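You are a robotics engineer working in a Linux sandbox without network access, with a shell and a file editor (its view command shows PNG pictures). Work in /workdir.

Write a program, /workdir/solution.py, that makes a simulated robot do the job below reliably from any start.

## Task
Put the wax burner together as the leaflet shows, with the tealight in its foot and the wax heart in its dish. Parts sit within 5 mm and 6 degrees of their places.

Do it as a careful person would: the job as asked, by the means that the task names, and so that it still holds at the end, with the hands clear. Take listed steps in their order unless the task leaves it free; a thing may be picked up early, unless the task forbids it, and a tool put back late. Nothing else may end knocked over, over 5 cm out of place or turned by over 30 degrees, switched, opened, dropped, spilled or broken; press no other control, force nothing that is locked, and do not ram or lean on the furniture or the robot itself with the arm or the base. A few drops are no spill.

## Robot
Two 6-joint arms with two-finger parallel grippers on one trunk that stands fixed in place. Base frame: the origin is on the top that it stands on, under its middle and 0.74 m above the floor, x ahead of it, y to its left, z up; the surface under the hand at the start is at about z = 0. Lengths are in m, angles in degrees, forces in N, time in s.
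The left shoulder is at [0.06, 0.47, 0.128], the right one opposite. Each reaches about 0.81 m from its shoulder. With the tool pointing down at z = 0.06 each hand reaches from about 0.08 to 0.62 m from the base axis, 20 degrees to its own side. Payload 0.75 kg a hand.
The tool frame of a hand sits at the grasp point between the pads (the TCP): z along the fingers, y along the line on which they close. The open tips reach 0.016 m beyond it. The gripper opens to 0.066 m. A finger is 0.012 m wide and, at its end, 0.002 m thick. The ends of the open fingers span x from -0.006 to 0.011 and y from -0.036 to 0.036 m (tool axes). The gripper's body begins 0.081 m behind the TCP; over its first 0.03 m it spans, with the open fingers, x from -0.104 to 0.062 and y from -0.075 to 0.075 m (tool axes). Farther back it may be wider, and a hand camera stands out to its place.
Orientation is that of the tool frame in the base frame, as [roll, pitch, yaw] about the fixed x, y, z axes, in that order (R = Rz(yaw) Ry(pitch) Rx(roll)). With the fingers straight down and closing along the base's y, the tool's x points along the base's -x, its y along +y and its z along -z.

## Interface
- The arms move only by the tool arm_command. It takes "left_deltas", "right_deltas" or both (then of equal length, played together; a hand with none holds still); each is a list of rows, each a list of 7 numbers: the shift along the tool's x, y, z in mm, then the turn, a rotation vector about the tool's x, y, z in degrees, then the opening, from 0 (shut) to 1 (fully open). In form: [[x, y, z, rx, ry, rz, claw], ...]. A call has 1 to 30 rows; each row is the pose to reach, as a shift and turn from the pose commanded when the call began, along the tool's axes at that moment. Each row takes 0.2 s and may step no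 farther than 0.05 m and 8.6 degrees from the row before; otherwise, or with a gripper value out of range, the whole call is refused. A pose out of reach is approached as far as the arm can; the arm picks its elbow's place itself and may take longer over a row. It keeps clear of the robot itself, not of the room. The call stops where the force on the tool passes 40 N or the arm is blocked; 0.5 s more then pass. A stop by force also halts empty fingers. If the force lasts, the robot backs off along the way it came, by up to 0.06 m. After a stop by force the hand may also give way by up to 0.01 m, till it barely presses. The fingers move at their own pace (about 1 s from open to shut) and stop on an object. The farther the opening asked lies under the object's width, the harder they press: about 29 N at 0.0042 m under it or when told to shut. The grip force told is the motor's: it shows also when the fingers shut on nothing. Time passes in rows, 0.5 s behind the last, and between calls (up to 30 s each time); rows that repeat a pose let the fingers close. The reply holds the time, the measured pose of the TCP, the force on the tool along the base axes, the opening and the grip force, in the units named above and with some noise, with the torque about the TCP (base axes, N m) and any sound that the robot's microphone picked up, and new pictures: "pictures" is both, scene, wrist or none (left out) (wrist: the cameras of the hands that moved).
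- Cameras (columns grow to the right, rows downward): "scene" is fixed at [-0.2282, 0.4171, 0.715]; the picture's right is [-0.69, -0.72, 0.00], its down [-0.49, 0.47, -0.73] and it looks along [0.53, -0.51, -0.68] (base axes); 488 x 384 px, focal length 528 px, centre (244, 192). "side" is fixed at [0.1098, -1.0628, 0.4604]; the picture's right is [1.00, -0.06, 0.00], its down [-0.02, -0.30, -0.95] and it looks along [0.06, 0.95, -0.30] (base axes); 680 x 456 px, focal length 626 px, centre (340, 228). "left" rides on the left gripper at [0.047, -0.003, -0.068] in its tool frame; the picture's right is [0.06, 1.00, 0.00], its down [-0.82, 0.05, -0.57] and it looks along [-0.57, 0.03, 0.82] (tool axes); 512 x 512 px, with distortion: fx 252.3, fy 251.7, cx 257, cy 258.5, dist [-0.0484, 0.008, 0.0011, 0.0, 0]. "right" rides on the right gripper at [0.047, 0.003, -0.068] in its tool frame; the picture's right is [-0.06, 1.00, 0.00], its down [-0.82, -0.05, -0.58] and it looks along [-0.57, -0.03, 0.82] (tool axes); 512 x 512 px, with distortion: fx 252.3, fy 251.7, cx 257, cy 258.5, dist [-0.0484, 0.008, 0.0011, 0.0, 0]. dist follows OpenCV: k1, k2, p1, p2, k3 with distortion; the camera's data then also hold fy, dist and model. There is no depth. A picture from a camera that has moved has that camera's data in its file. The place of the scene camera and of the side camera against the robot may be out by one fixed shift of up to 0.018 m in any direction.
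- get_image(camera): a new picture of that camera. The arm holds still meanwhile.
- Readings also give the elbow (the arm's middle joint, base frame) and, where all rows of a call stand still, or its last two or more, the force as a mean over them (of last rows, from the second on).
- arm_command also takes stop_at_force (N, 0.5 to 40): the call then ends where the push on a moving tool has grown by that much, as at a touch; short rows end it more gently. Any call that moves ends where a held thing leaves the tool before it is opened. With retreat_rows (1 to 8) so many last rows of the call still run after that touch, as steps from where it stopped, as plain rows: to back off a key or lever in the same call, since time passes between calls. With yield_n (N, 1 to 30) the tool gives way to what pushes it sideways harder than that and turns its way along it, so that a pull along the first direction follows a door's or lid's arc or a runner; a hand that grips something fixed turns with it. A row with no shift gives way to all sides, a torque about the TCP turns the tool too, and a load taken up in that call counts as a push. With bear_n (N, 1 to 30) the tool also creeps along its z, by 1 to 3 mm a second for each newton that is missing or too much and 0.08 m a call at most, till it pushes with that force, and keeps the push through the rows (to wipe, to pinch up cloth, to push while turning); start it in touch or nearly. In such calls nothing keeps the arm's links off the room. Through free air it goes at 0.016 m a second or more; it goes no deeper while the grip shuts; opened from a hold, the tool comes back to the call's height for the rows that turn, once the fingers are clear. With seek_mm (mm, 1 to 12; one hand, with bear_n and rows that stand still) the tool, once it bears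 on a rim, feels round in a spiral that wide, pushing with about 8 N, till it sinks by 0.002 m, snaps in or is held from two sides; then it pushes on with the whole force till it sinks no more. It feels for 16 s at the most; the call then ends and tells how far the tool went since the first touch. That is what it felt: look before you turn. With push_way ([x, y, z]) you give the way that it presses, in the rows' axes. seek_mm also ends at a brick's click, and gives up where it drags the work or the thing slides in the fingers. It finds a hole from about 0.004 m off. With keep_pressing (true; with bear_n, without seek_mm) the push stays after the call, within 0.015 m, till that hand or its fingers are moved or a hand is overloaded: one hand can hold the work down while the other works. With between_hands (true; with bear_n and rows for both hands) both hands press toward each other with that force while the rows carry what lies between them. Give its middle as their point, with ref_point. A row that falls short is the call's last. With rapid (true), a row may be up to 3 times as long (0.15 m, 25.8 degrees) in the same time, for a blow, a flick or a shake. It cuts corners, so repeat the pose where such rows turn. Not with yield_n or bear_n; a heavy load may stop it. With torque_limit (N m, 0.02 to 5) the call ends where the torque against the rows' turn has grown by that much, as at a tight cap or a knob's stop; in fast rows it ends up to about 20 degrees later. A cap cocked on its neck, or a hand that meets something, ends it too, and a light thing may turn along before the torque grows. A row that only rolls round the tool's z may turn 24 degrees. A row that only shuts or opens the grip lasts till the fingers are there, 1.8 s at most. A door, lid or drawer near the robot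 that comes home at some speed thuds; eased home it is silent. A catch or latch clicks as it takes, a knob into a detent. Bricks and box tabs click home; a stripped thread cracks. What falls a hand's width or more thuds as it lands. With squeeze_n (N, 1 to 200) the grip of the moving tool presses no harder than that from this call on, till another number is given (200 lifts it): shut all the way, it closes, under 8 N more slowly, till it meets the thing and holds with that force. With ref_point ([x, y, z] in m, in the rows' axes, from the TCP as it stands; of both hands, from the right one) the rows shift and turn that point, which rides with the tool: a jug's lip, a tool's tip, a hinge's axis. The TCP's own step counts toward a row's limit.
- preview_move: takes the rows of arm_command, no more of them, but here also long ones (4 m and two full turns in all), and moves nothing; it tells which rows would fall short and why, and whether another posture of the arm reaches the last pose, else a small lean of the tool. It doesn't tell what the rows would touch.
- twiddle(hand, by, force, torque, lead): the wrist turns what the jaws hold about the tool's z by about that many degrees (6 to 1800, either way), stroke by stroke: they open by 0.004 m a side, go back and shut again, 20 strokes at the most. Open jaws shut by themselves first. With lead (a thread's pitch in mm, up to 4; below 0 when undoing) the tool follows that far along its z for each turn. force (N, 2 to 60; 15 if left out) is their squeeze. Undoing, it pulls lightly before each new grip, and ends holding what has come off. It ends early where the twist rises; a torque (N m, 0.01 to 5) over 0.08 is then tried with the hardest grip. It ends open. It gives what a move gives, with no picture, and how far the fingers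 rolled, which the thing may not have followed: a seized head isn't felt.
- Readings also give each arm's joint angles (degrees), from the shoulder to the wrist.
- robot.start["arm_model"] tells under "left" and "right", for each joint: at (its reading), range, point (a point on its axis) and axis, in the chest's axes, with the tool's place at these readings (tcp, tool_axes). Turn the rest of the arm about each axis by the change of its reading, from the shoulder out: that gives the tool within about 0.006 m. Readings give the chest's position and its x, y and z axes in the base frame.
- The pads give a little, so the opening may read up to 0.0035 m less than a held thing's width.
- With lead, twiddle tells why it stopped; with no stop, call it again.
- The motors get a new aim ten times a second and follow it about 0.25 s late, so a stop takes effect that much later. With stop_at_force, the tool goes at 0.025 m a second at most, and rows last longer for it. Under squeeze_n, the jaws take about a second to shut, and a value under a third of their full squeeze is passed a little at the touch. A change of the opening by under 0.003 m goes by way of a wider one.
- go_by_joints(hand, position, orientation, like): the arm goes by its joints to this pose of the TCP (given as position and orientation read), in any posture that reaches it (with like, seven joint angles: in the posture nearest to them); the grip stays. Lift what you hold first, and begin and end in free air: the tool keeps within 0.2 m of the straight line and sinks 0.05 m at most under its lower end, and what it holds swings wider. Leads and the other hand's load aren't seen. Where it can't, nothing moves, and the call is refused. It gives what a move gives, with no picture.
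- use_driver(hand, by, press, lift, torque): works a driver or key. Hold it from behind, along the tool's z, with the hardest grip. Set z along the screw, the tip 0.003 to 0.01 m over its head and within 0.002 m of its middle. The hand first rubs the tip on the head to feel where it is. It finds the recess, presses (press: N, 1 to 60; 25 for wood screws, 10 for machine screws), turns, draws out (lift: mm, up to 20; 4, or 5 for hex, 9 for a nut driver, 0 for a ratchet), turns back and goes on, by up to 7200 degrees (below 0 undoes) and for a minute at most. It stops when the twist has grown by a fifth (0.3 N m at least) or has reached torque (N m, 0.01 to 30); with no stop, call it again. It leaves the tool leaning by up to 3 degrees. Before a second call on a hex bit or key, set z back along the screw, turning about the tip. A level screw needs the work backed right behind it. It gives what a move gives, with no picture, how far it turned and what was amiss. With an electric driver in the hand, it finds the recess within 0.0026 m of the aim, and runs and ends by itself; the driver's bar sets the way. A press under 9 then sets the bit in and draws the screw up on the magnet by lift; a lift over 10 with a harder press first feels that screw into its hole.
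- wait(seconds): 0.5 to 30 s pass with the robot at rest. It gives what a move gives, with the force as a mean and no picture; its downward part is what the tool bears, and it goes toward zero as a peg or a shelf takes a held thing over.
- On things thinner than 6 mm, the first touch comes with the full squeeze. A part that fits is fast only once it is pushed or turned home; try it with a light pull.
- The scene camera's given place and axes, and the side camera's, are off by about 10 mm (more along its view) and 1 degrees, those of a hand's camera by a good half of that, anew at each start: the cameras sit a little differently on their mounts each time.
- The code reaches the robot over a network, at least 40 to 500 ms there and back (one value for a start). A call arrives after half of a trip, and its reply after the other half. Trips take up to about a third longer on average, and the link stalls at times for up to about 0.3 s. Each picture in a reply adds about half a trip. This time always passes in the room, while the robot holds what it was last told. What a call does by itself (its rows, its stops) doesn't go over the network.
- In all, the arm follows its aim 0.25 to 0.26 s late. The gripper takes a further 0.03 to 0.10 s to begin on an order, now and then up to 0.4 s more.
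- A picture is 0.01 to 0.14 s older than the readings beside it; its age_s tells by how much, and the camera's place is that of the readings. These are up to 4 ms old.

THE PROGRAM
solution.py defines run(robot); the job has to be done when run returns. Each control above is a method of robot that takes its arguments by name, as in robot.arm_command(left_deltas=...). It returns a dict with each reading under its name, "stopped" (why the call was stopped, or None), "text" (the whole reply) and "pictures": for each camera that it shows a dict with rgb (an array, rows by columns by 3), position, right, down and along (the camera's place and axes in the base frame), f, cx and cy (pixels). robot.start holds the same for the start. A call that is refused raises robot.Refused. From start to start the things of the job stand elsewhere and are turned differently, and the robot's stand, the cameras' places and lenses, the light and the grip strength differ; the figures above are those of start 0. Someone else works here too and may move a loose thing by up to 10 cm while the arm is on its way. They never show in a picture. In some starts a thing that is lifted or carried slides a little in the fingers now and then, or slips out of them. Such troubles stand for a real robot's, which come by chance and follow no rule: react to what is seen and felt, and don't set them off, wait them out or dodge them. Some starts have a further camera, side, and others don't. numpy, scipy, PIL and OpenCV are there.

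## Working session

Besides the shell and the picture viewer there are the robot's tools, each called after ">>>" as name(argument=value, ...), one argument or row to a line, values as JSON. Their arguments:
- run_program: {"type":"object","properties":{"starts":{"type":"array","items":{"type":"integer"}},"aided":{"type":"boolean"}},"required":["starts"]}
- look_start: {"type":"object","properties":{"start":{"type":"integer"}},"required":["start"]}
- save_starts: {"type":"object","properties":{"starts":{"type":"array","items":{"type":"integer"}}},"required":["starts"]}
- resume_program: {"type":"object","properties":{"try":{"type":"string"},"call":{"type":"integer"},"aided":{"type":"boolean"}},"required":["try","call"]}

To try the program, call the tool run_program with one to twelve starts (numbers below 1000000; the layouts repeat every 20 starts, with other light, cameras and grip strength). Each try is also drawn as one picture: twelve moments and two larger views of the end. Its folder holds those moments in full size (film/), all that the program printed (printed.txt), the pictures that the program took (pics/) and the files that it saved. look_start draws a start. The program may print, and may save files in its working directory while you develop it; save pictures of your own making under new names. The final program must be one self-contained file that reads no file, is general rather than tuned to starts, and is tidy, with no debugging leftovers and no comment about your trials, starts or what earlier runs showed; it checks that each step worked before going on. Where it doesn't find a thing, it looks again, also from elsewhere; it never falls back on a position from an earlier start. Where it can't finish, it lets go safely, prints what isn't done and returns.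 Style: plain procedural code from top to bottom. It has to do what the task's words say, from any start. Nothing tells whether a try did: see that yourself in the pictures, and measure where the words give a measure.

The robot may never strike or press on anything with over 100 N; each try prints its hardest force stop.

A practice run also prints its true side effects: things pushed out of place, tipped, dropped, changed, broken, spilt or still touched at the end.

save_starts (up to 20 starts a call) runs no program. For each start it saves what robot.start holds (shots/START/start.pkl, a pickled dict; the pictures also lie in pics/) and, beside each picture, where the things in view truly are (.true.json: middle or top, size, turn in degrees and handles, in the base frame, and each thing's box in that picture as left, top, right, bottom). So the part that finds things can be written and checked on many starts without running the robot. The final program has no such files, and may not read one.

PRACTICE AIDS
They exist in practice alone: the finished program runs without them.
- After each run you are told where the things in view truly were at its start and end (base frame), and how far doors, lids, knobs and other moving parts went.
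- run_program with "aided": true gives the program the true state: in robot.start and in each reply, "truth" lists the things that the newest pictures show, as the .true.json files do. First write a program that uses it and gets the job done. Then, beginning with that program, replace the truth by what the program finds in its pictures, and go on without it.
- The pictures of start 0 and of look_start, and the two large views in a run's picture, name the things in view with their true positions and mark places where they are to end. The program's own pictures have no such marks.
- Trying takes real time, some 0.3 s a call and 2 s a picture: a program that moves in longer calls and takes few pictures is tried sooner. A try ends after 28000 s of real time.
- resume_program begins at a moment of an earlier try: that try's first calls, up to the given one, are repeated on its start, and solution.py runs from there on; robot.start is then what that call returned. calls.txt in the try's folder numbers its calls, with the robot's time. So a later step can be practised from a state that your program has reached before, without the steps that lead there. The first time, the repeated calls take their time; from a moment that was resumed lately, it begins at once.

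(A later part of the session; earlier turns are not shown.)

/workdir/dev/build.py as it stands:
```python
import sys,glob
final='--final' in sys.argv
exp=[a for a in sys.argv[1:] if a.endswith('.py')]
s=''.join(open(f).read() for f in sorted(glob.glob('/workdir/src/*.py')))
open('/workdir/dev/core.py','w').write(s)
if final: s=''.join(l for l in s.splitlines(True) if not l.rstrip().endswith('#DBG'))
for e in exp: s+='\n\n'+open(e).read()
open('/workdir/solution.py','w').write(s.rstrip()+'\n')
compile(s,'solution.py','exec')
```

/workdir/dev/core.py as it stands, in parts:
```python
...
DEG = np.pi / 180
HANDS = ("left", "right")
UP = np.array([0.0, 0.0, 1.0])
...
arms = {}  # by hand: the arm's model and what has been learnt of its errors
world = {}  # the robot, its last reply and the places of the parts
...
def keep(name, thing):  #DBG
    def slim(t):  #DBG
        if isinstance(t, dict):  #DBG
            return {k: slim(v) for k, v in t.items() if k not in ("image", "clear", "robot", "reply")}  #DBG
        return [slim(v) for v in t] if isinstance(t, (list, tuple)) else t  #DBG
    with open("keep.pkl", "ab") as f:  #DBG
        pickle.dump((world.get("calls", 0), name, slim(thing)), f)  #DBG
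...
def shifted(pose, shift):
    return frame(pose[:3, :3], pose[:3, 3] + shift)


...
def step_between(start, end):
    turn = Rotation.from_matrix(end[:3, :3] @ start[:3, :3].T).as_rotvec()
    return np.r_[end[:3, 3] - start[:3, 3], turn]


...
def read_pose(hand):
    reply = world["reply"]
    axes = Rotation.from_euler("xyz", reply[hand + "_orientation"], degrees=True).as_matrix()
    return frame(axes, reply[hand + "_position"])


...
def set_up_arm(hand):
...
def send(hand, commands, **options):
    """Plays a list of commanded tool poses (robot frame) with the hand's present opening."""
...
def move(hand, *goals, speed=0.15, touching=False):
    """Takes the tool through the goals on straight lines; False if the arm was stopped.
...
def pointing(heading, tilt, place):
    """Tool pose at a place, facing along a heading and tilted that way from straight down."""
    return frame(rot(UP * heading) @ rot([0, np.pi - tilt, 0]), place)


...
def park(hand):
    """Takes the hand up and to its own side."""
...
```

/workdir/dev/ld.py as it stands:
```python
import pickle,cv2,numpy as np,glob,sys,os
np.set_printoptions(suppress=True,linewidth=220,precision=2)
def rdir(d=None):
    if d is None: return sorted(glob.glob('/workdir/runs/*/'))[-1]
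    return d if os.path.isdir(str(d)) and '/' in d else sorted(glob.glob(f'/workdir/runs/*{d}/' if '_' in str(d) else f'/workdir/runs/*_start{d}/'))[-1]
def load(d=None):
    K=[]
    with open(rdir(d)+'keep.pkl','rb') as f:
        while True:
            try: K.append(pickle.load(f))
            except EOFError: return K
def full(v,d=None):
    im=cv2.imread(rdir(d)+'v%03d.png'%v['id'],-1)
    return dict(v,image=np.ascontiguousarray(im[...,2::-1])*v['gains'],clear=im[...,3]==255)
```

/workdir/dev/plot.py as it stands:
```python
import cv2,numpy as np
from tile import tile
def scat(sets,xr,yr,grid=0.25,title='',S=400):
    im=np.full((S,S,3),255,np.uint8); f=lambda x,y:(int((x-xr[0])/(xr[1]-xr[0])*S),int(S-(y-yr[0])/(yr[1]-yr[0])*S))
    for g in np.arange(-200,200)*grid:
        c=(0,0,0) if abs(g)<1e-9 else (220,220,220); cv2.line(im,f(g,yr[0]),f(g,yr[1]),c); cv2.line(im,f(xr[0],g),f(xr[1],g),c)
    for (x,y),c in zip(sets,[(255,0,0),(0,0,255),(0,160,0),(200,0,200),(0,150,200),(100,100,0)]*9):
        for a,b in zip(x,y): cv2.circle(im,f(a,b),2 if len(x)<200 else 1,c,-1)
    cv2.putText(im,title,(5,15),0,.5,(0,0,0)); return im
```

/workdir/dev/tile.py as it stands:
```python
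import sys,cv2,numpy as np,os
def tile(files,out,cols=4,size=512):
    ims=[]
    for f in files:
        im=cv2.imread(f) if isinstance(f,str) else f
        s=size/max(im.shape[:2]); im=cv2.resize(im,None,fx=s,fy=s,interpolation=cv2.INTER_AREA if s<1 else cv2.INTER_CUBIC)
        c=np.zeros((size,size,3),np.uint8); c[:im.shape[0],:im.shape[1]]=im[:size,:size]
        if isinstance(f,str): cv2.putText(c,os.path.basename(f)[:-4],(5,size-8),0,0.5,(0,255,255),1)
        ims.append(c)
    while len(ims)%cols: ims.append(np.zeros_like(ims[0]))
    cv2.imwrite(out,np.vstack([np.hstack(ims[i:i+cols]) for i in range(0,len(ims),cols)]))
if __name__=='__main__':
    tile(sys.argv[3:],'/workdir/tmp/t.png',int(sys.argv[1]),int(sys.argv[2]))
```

View /workdir/tmp/t.png

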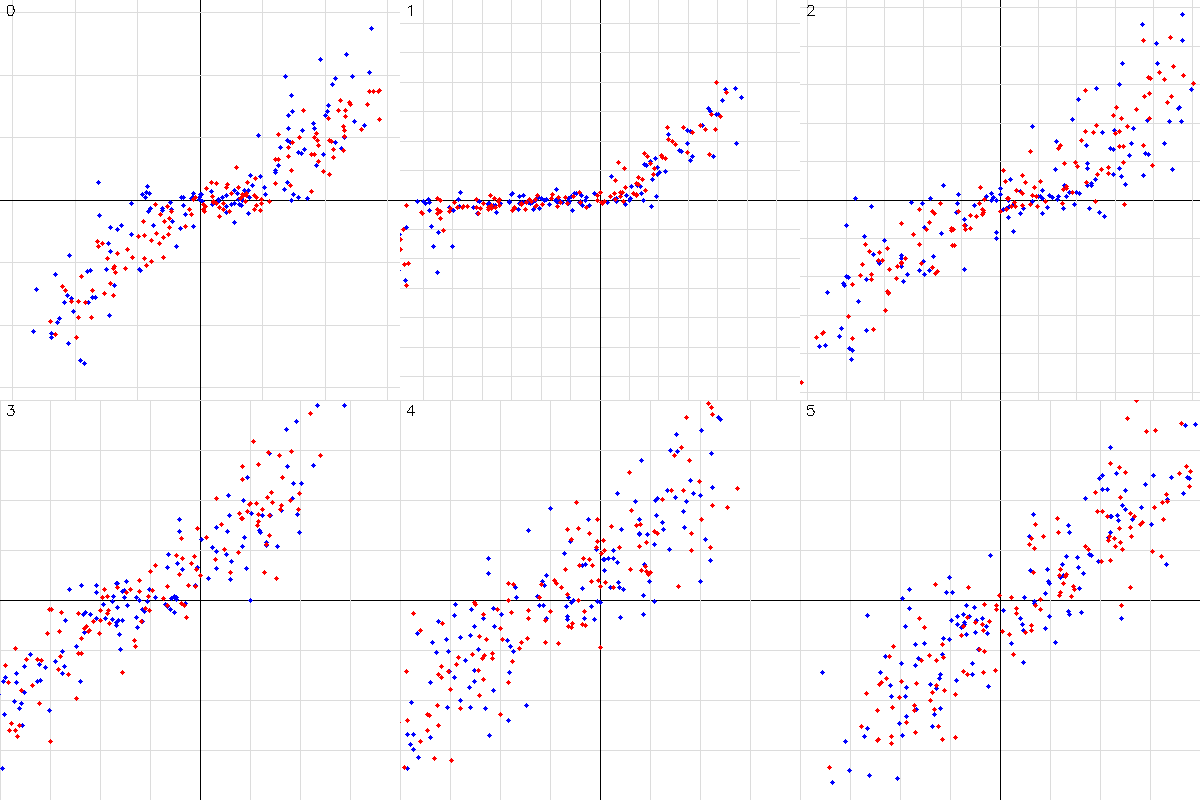

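```bash
cd /workdir; python3 - <<'E'
import pickle,numpy as np
np.set_printoptions(suppress=True,linewidth=220,precision=2)
dd=pickle.load(open(f'/workdir/runs/004_start0/data.pkl','rb'))
for h in('left','right'):
    P=np.array([d['r'][h+'_position'] for d in dd['D'] if d['h']==h and d['tag']=='claw'])*1000
    print((P-P[0]).T.round(1).tolist())
E
cat > dev/exp5.py <<'E'
def run(robot):
    world.update(robot=robot,reply=robot.start)
    for h in HANDS: set_up_arm(h)
    park('right'); h='left'; arm=arms[h]
    move(h,pointing(-62*DEG,20*DEG,[0.27,0.03,0.15])); C=arm['command'].copy()
    def seq(name,ds,n=1,**k):
        D=[]
        for d in ds:
            if d is None: world['reply']=robot.wait(seconds=1)
            else: send(h,[shifted(C,d)]*n,**k)
            D.append(np.r_[step_between(arm['command'],read_pose(h)),world['reply']['clock']])
        keep(name,np.array(D))
    z=np.zeros(3); lat=np.array([.88,.47,0])
    seq('hold',[z]*20); seq('wait',[None]*10)
    seq('lat',[lat*.0005*i for i in range(1,21)]); C=arm['command'].copy()
    seq('lat6',[lat*.0005*i for i in range(1,21)],6); C=arm['command'].copy()
    seq('down',[-UP*.001*i for i in range(1,31)]); C=arm['command'].copy()
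    seq('downF',[-UP*.001*i for i in range(1,21)],stop_at_force=30); C=arm['command'].copy()
    seq('hold',[z]*20,6)
E
python3 dev/build.py dev/exp5.py
```

```text
[[0.0, 0.5, 0.4, 0.3, 0.0, -0.2], [0.0, 0.3, 0.3, 0.3, 0.1, 1.0], [0.0, -0.2, -0.3, -0.3, -0.3, -0.3]]
[[0.0, -0.1, -0.2, 0.2, 0.0, -0.3], [0.0, 0.1, 0.3, -0.3, -0.3, 0.2], [0.0, -0.1, -0.1, -0.1, -0.1, -0.2]]
```

>>> run_program(
  starts=[0],
  aided=true,
)

```text
start 0: the program ran to its end; ended at 178 s after 143 calls; force stops 0; side effects: none; picture: runs/007_start0/film.png
truly, at the start (base frame, m): white tealight middle [0.28, -0.239, 0.017], turned 4.0 degrees; brass leg middle [0.203, 0.17, 0.058], turned -90.0 degrees; brass leg middle [0.203, 0.225, 0.058], turned -90.0 degrees; brass leg middle [0.203, 0.28, 0.058], turned -90.0 degrees; wooden ring middle [0.323, 0.225, 0.027], turned -60.0 degrees; green wax dish middle [0.289, -0.161, 0.024], turned 91.0 degrees; large pink wax heart middle [0.163, -0.039, 0.017], turned -38.0 degrees; burner foot middle [0.273, 0.04, 0.02], turned -90.0 degrees; wax burner board middle [0.273, 0.04, 0.013], turned -90.0 degrees; wax burner leaflet middle [0.531, 0.049, 0.133], turned -91.0 degrees
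truly, at the end (base frame, m): white tealight middle [0.28, -0.239, 0.017], turned 4.0 degrees; brass leg middle [0.203, 0.17, 0.058], turned -90.0 degrees; brass leg middle [0.203, 0.225, 0.058], turned -90.0 degrees; brass leg middle [0.203, 0.28, 0.058], turned -90.0 degrees; wooden ring middle [0.323, 0.225, 0.027], turned -60.0 degrees; green wax dish middle [0.289, -0.161, 0.024], turned 91.0 degrees; large pink wax heart middle [0.163, -0.039, 0.017], turned -38.0 degrees; burner foot middle [0.273, 0.04, 0.02], turned -90.0 degrees; wax burner board middle [0.273, 0.04, 0.013], turned -90.0 degrees; wax burner leaflet middle [0.531, 0.049, 0.133], turned -91.0 degrees
```

```bash
cd /workdir/dev; python3 - <<'E'
from ld import *
from plot import *
ims=[]
for c,n,t in load():
    if n=='move': continue
    i=np.arange(len(t)); d=t[:,:3]*1000@np.array([[.88,.47,0],[.47,-.88,0],[0,0,1]]).T
    ims.append(scat([(i,d[:,k]) for k in range(3)],(-1,31),(-10,10),1,n+' dt %.1f lat=b rad=r z=g'%np.diff(t[:,6]).mean()))
tile(ims,'/workdir/tmp/t.png',4,400)
E
```

```text
(no output)
```

View /workdir/tmp/t.png

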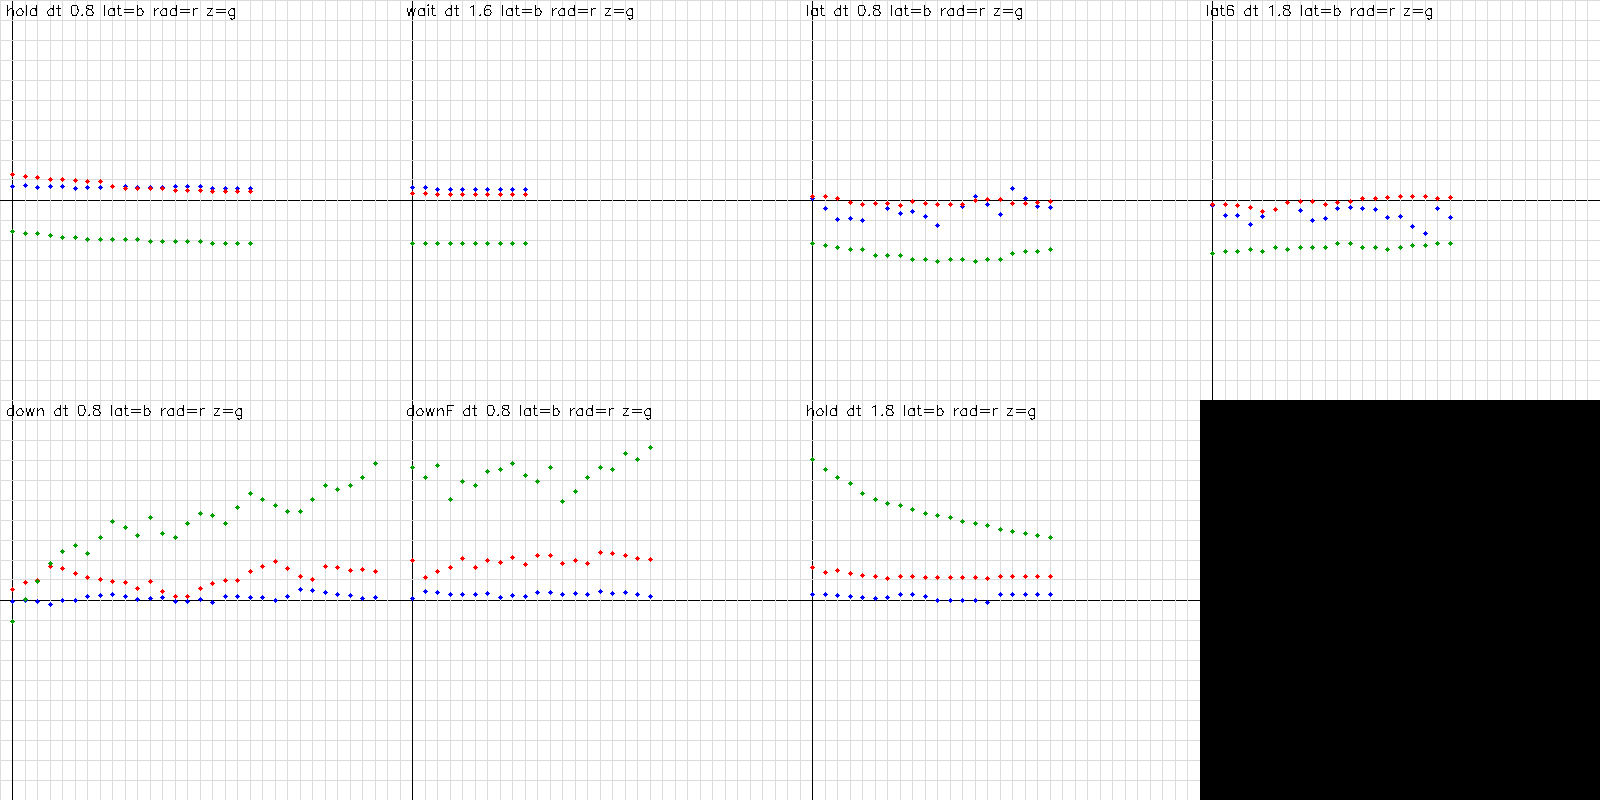

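```bash
cd /workdir && ls -la . src dev runs && wc -l src/*.py dev/*.py
```

```text
.:
total 68
drwxr-xr-x  9 agent agent  4096 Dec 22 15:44 .
drwxr-xr-x 22 root  root   4096 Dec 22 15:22 ..
drwxr-xr-x  2 agent agent  4096 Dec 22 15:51 dev
drwxr-xr-x  2 agent agent  4096 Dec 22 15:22 pics
drwxr-xr-x 12 agent agent  4096 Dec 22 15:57 runs
drwxr-xr-x 22 agent agent  4096 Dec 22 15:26 shots
-rw-r--r--  1 agent agent 28144 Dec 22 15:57 solution.py
drwxr-xr-x  2 agent agent  4096 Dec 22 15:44 src
drwxr-xr-x  3 agent agent  4096 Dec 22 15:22 start0
drwxr-xr-x  2 agent agent  4096 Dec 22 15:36 tmp

dev:
total 124
drwxr-xr-x 2 agent agent  4096 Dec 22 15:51 .
drwxr-xr-x 9 agent agent  4096 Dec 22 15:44 ..
-rw-r--r-- 1 agent agent  6039 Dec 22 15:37 ba.py
-rw-r--r-- 1 agent agent   424 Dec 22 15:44 build.py
-rw-r--r-- 1 agent agent  1033 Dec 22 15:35 chroma.py
-rw-r--r-- 1 agent agent 27187 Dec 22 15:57 core.py
-rw-r--r-- 1 agent agent   284 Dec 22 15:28 crop.py
-rw-r--r-- 1 agent agent  1024 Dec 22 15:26 exp1.py
-rw-r--r-- 1 agent agent  1906 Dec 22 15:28 exp2.py
-rw-r--r-- 1 agent agent  1894 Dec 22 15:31 exp3.py
-rw-r--r-- 1 agent agent  1412 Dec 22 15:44 exp4.py
-rw-r--r-- 1 agent agent   955 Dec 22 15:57 exp5.py
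-rw-r--r-- 1 agent agent  3424 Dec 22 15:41 fing.py
-rw-r--r-- 1 agent agent  1047 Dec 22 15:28 kin0.py
-rw-r--r-- 1 agent agent  2091 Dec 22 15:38 kinfit.py
-rw-r--r-- 1 agent agent  2072 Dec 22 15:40 kinfit2.py
-rw-r--r-- 1 agent agent   842 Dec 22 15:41 lag.py
-rw-r--r-- 1 agent agent   676 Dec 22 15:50 ld.py
-rw-r--r-- 1 agent agent  1574 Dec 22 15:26 lib0.py
-rw-r--r-- 1 agent agent   658 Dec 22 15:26 mont.py
-rw-r--r-- 1 agent agent   612 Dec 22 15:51 plot.py
-rw-r--r-- 1 agent agent   740 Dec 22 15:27 tile.py
-rw-r--r-- 1 agent agent   506 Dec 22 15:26 truth.py
-rw-r--r-- 1 agent agent  2825 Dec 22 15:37 vis0.py

runs:
total 48
drwxr-xr-x 12 agent agent 4096 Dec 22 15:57 .
drwxr-xr-x  9 agent agent 4096 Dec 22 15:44 ..
drwxr-xr-x  4 agent agent 4096 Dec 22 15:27 002_start0
drwxr-xr-x  4 agent agent 4096 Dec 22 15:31 003_start0
drwxr-xr-x  4 agent agent 4096 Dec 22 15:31 003_start1
drwxr-xr-x  4 agent agent 4096 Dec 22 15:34 004_start0
drwxr-xr-x  4 agent agent 4096 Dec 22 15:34 004_start1
drwxr-xr-x  4 agent agent 4096 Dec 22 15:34 004_start18
drwxr-xr-x  4 agent agent 4096 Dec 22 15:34 004_start2
drwxr-xr-x  4 agent agent 4096 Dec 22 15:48 005_start2
drwxr-xr-x  4 agent agent 4096 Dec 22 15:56 006_start0
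drwxr-xr-x  4 agent agent 4096 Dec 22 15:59 007_start0

src:
total 36
drwxr-xr-x 2 agent agent  4096 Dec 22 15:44 .
drwxr-xr-x 9 agent agent  4096 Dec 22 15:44 ..
-rw-r--r-- 1 agent agent 11518 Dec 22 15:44 10_base.py
-rw-r--r-- 1 agent agent 15669 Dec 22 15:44 20_vision.py
  276 src/10_base.py
  324 src/20_vision.py
   94 dev/ba.py
    9 dev/build.py
   20 dev/chroma.py
  600 dev/core.py
    8 dev/crop.py
   22 dev/exp1.py
   31 dev/exp2.py
   34 dev/exp3.py
   24 dev/exp4.py
   19 dev/exp5.py
   52 dev/fing.py
   22 dev/kin0.py
   32 dev/kinfit.py
   32 dev/kinfit2.py
   14 dev/lag.py
   14 dev/ld.py
   36 dev/lib0.py
   12 dev/mont.py
    9 dev/plot.py
   13 dev/tile.py
   11 dev/truth.py
   50 dev/vis0.py
 1758 total
```

```bash
cd /workdir && cat src/10_base.py
```

```text
"""Puts the wax burner together: tealight, three legs, ring, dish, heart.

All places are given in the kit frame: its origin is on the table under the middle of
the burner's foot, x points across the board toward the leaflet, z up. Every picture of
a hand camera is matched against the kit's edges, which corrects that arm's readings.
Lengths are in metres and angles in radians; poses are 4 x 4 matrices.
"""
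import cv2
import numpy as np
from scipy.spatial.transform import Rotation
import pickle  #DBG

DEG = np.pi / 180
HANDS = ("left", "right")
UP = np.array([0.0, 0.0, 1.0])

# The kit.
BOARD_HALF, BOARD_TOP = np.array([0.1297, 0.2997]), 0.009
MAT_HALF, MAT_TOP = np.array([0.126, 0.2963]), 0.0094
FOOT_RADIUS, FOOT_TOP = 0.062, 0.031
HOLES = [0.046 * np.array([np.cos(a), np.sin(a), 0]) for a in np.radians([0, 120, 240])]
HOLDERS = [np.array([-0.07, y, 0]) for y in (0.13, 0.185, 0.24)]
HOLDER_RADIUS, HOLDER_TOP = 0.0128, 0.026

# The hands.
FULL_OPENING = 0.066
TIP = np.array([0.0037, 0.0, 0.016])  # midway between the finger ends, in the tool frame
JOINT_LAG = np.radians([0.1, 0.55, 0.33, 0.17, 0.2, 0.17])  # how far friction holds a joint back

arms = {}  # by hand: the arm's model and what has been learnt of its errors
world = {}  # the robot, its last reply and the places of the parts


def note(*words):  #DBG
    np.set_printoptions(suppress=True, linewidth=220, precision=2)  #DBG
    with open("log.txt", "a") as f:  #DBG
        print("[%d]" % world.get("calls", 0), *[round(float(w), 2) if isinstance(w, float) else w for w in words], file=f)  #DBG
#DBG
#DBG
def show(pose):  #DBG
    x = np.r_[pose[:3, 3], Rotation.from_matrix(pose[:3, :3]).as_euler("zyx")[::-1]] if np.ndim(pose) == 2 else pose  #DBG
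    return "(" + " ".join("%.1f" % v for v in x[:3] * 1000) + " | " + " ".join("%.1f" % v for v in x[3:] / DEG) + ")"  #DBG
#DBG
#DBG
def keep(name, thing):  #DBG
    def slim(t):  #DBG
        if isinstance(t, dict):  #DBG
            return {k: slim(v) for k, v in t.items() if k not in ("image", "clear", "robot", "reply")}  #DBG
        return [slim(v) for v in t] if isinstance(t, (list, tuple)) else t  #DBG
    with open("keep.pkl", "ab") as f:  #DBG
        pickle.dump((world.get("calls", 0), name, slim(thing)), f)  #DBG
#DBG
#DBG
# ---------------------------------------------------------------- poses

def rot(vector):
    return cv2.Rodrigues(np.asarray(vector, float))[0]


def frame(axes=np.eye(3), origin=(0, 0, 0)):
    pose = np.eye(4)
    pose[:3, :3], pose[:3, 3] = axes, origin
    return pose


def spin(angle):
    return frame(rot(UP * angle))


def inv(pose):
    return frame(pose[:3, :3].T, -pose[:3, :3].T @ pose[:3, 3])


def apply(pose, points):
    return np.asarray(points) @ pose[:3, :3].T + pose[:3, 3]


def shifted(pose, shift):
    return frame(pose[:3, :3], pose[:3, 3] + shift)


def nudged(pose, step):
    """The pose shifted by step[:3] and turned about its own origin by step[3:]."""
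    return frame(rot(step[3:]) @ pose[:3, :3], pose[:3, 3] + step[:3])


def step_between(start, end):
    turn = Rotation.from_matrix(end[:3, :3] @ start[:3, :3].T).as_rotvec()
    return np.r_[end[:3, 3] - start[:3, 3], turn]


def length(vectors):
    return np.linalg.norm(vectors, axis=-1)


def unit(vectors):
    return vectors / (length(vectors)[..., None] + 1e-12)


def tilt_of(pose):
    return np.arccos(np.clip(pose[2, 2], -1, 1))


def spread(shift, turn):
    """Covariance of a pose from its standard deviations, in metres and degrees."""
    return np.diag(np.r_[np.ones(3) * shift, np.ones(3) * turn * DEG] ** 2)


# ---------------------------------------------------------------- the arms' model

def read_pose(hand):
    reply = world["reply"]
    axes = Rotation.from_euler("xyz", reply[hand + "_orientation"], degrees=True).as_matrix()
    return frame(axes, reply[hand + "_position"])


def opening_of(hand):
    return world["reply"][hand + "_gripper_width"]


def forward(arm, joints):
    """Tool pose for waist, shoulder, elbow, forearm roll, wrist pitch and wrist roll."""
    upper = rot([0, 0, joints[0]]) @ rot([0, joints[1], 0])
    fore = upper @ rot([0, joints[2], 0])
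    wrist = fore @ rot([joints[3], 0, 0]) @ rot([0, joints[4], 0]) @ rot([joints[5], 0, 0])
    origin = arm["shoulder"] + arm["links"] @ np.array([upper[:, 0], fore[:, 0], wrist[:, 0]])
    return frame(wrist @ rot([0, np.pi / 2, 0]), origin)


def inverse(arm, pose, near=None):
    """Joints for a tool pose: with the wrist bent downward, or as close as can be to near."""
    upper, fore, hand = arm["links"]
    wrist = pose[:3, 3] - hand * pose[:3, 2] - arm["shoulder"]
    cosine = (wrist @ wrist - upper ** 2 - fore ** 2) / (2 * upper * fore)
    elbow = np.arccos(np.clip(cosine, -1, 1))
    waist = np.arctan2(wrist[1], wrist[0])
    shoulder = -np.arctan2(wrist[2], length(wrist[:2]))
    shoulder -= np.arctan2(fore * np.sin(elbow), upper + fore * np.cos(elbow))
    rest = rot([0, -shoulder - elbow, 0]) @ rot([0, 0, -waist]) @ pose[:3, :3] @ rot([0, -np.pi / 2, 0])
    joints = np.array([waist, shoulder, elbow, np.arctan2(rest[1, 0], -rest[2, 0]),
                       np.arccos(np.clip(rest[0, 0], -1, 1)), np.arctan2(rest[0, 1], rest[0, 2])])
    if near is None:
        return joints
    flipped = joints * [1, 1, 1, 1, -1, 1] + [0, 0, 0, np.pi, 0, np.pi]
    return near + min(((j - near + np.pi) % (2 * np.pi) - np.pi for j in (joints, flipped)), key=length)


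def true_pose(arm, joints, errors):
    """Tool pose in the kit frame. The errors are those of the base, the joints and the tool."""
    base, tool = nudged(np.eye(4), errors[:6]), nudged(np.eye(4), errors[12:])
    return base @ arm["base"] @ forward(arm, joints + errors[6:12]) @ tool


def joints_for(hand, pose, near=None):
    arm = arms[hand]
    errors = arm["errors"]
    base, tool = nudged(np.eye(4), errors[:6]), nudged(np.eye(4), errors[12:])
    return inverse(arm, inv(base @ arm["base"]) @ pose @ inv(tool), near) - errors[6:12]


def tool_pose(hand):
    arm = arms[hand]
    return true_pose(arm, arm["joints"], arm["errors"])


def shoulder_of(hand):
    return apply(arms[hand]["base"], arms[hand]["shoulder"])


def forget_errors(hand, base):
    deviations = np.r_[0.02, 0.02, 0.005, np.radians([0.4, 0.4, 4]),
                       np.radians([0.6, 0.8, 0.8, 2.5, 2.5, 2.5]), [0.001] * 3, [0.5 * DEG] * 3]
    arms[hand].update(base=base, errors=np.zeros(18), doubt=np.diag(deviations ** 2))


def set_up_arm(hand):
    start = world["reply"]
    model, picture = start["arm_model"][hand], start["pictures"][hand]
    chain = np.array([model["point"][1], model["point"][3], model["point"][5], model["tcp"]])
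    axes = Rotation.from_matrix(np.array([picture[k] for k in ("right", "down", "along")]).T)
    arm = arms[hand] = {
        "shoulder": chain[0] + start["chest position"],
        "links": length(np.diff(chain, axis=0)),
        "lens": np.r_[picture["f"], picture["fy"], picture["cx"] - 0.5, picture["cy"] - 0.5, picture["dist"][:4]],
        "mount": inv(read_pose(hand)) @ frame(axes.as_matrix(), picture["position"]),
        "gains": np.ones(3, np.float32),
        "command": read_pose(hand),
        "opening": FULL_OPENING,
        "drive": np.c_[np.zeros(6), JOINT_LAG],  # each joint's sag and lag
        "drive_doubt": np.tile(np.diag(np.radians([0.3, 0.08]) ** 2), (6, 1, 1)),
        "located": False,
    }
    arm["joints"] = inverse(arm, read_pose(hand))
    forget_errors(hand, np.eye(4))


# ---------------------------------------------------------------- moving

def send(hand, commands, **options):
    """Plays a list of commanded tool poses (robot frame) with the hand's present opening."""
    arm = arms[hand]
    while commands:
        batch, commands = commands[:30], commands[30:]
        rows = []
        for command in batch:
            step = step_between(np.eye(4), inv(arm["command"]) @ command)
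            rows.append(np.r_[step[:3] * 1000, step[3:] / DEG, arm["opening"] / FULL_OPENING].tolist())
        reply = world["robot"].arm_command(**{hand + "_deltas": rows}, **({} if commands else options))
        world["calls"] = world.get("calls", 0) + 1  #DBG
        for line in reply["text"].split("\n"):  #DBG
            if not line.startswith(("left_", "right_", "chest", "clock", "left joints", "right joints")): note("TEXT", line)  #DBG
        world["reply"], arm["command"] = reply, batch[-1]
        for side in HANDS:
            arms[side]["joints"] = inverse(arms[side], read_pose(side), arms[side]["joints"])
        if reply["stopped"]:
            note("STOPPED", reply["stopped"])  #DBG
            arm["command"] = forward(arm, arm["joints"] - arm["drive"][:, 0])
            return False
    return True


def learn_drive(arm, miss, sense, travel):
    """Updates each joint's sag and lag from how far it missed its aim (a Kalman filter)."""
    for joint in range(6):
        doubt = arm["drive_doubt"][joint]
        doubt += np.diag([(0.02 * DEG + 0.008 * travel) ** 2, (0.005 * DEG) ** 2])
        effect = np.array([1, -sense[joint]])
        gain = doubt @ effect / (effect @ doubt @ effect + (0.08 * DEG) ** 2)
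        arm["drive"][joint] += gain * np.clip(miss[joint], -DEG, DEG)
        doubt -= np.outer(gain, effect @ doubt)


def move(hand, *goals, speed=0.15, touching=False):
    """Takes the tool through the goals on straight lines; False if the arm was stopped.

    Each joint is commanded ahead by its lag while it turns, and let off at the end, so
    that it neither falls short nor creeps on.
    """
    arm = arms[hand]
    sag, lag = arm["drive"].T
    joints, pose, sense = arm["joints"], tool_pose(hand), np.zeros(6)
    commands, travel = [], 0.0
    for goal in goals:
        first, last = joints, joints_for(hand, goal)
        shift = goal[:3, 3] - pose[:3, 3]
        swing = np.abs(last - first).sum()
        count = int(max(length(shift) / (0.2 * speed), swing / (7.5 * DEG))) + 1
        for share in np.arange(count + 1) / count:
            share = max(share, 0.2 / count)
            axes = true_pose(arm, first + share * (last - first), arm["errors"])[:3, :3]
            ahead = joints_for(hand, frame(axes, pose[:3, 3] + share * shift), joints)
            sense = np.clip(sense + (ahead - joints) / (0.05 * DEG), -1, 1)
            joints = ahead
            commands.append(forward(arm, joints - sag + lag * sense))
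        pose, travel = goal, travel + length(last - first)
    arrived = send(hand, commands + commands[-1:] * 3 + [forward(arm, joints - sag)])
    arm["doubt"][12:, 12:] += spread(0.0003, 0.06) * min(travel, 1.0)
    keep("move", (hand, arm["joints"] - joints, sense, travel, arm["drive"].copy(), touching, goals))  #DBG
    note("  move", hand, show(goal), "miss", show(step_between(goal, tool_pose(hand))), "F", world["reply"][hand + "_ft_force"], "w", opening_of(hand) * 1000)  #DBG
    if arrived and not touching:
        learn_drive(arm, arm["joints"] - joints, sense, travel)
    return arrived


def set_opening(hand, opening, squeeze=200):
    arm = arms[hand]
    arm["opening"] = float(np.clip(opening, 0, FULL_OPENING))
    send(hand, [arm["command"]] * 5, squeeze_n=squeeze)
    note("  grip", hand, opening * 1000.0, "->", opening_of(hand) * 1000, world["reply"][hand + "_gripper_force"])  #DBG


def pointing(heading, tilt, place):
    """Tool pose at a place, facing along a heading and tilted that way from straight down."""
    return frame(rot(UP * heading) @ rot([0, np.pi - tilt, 0]), place)
```

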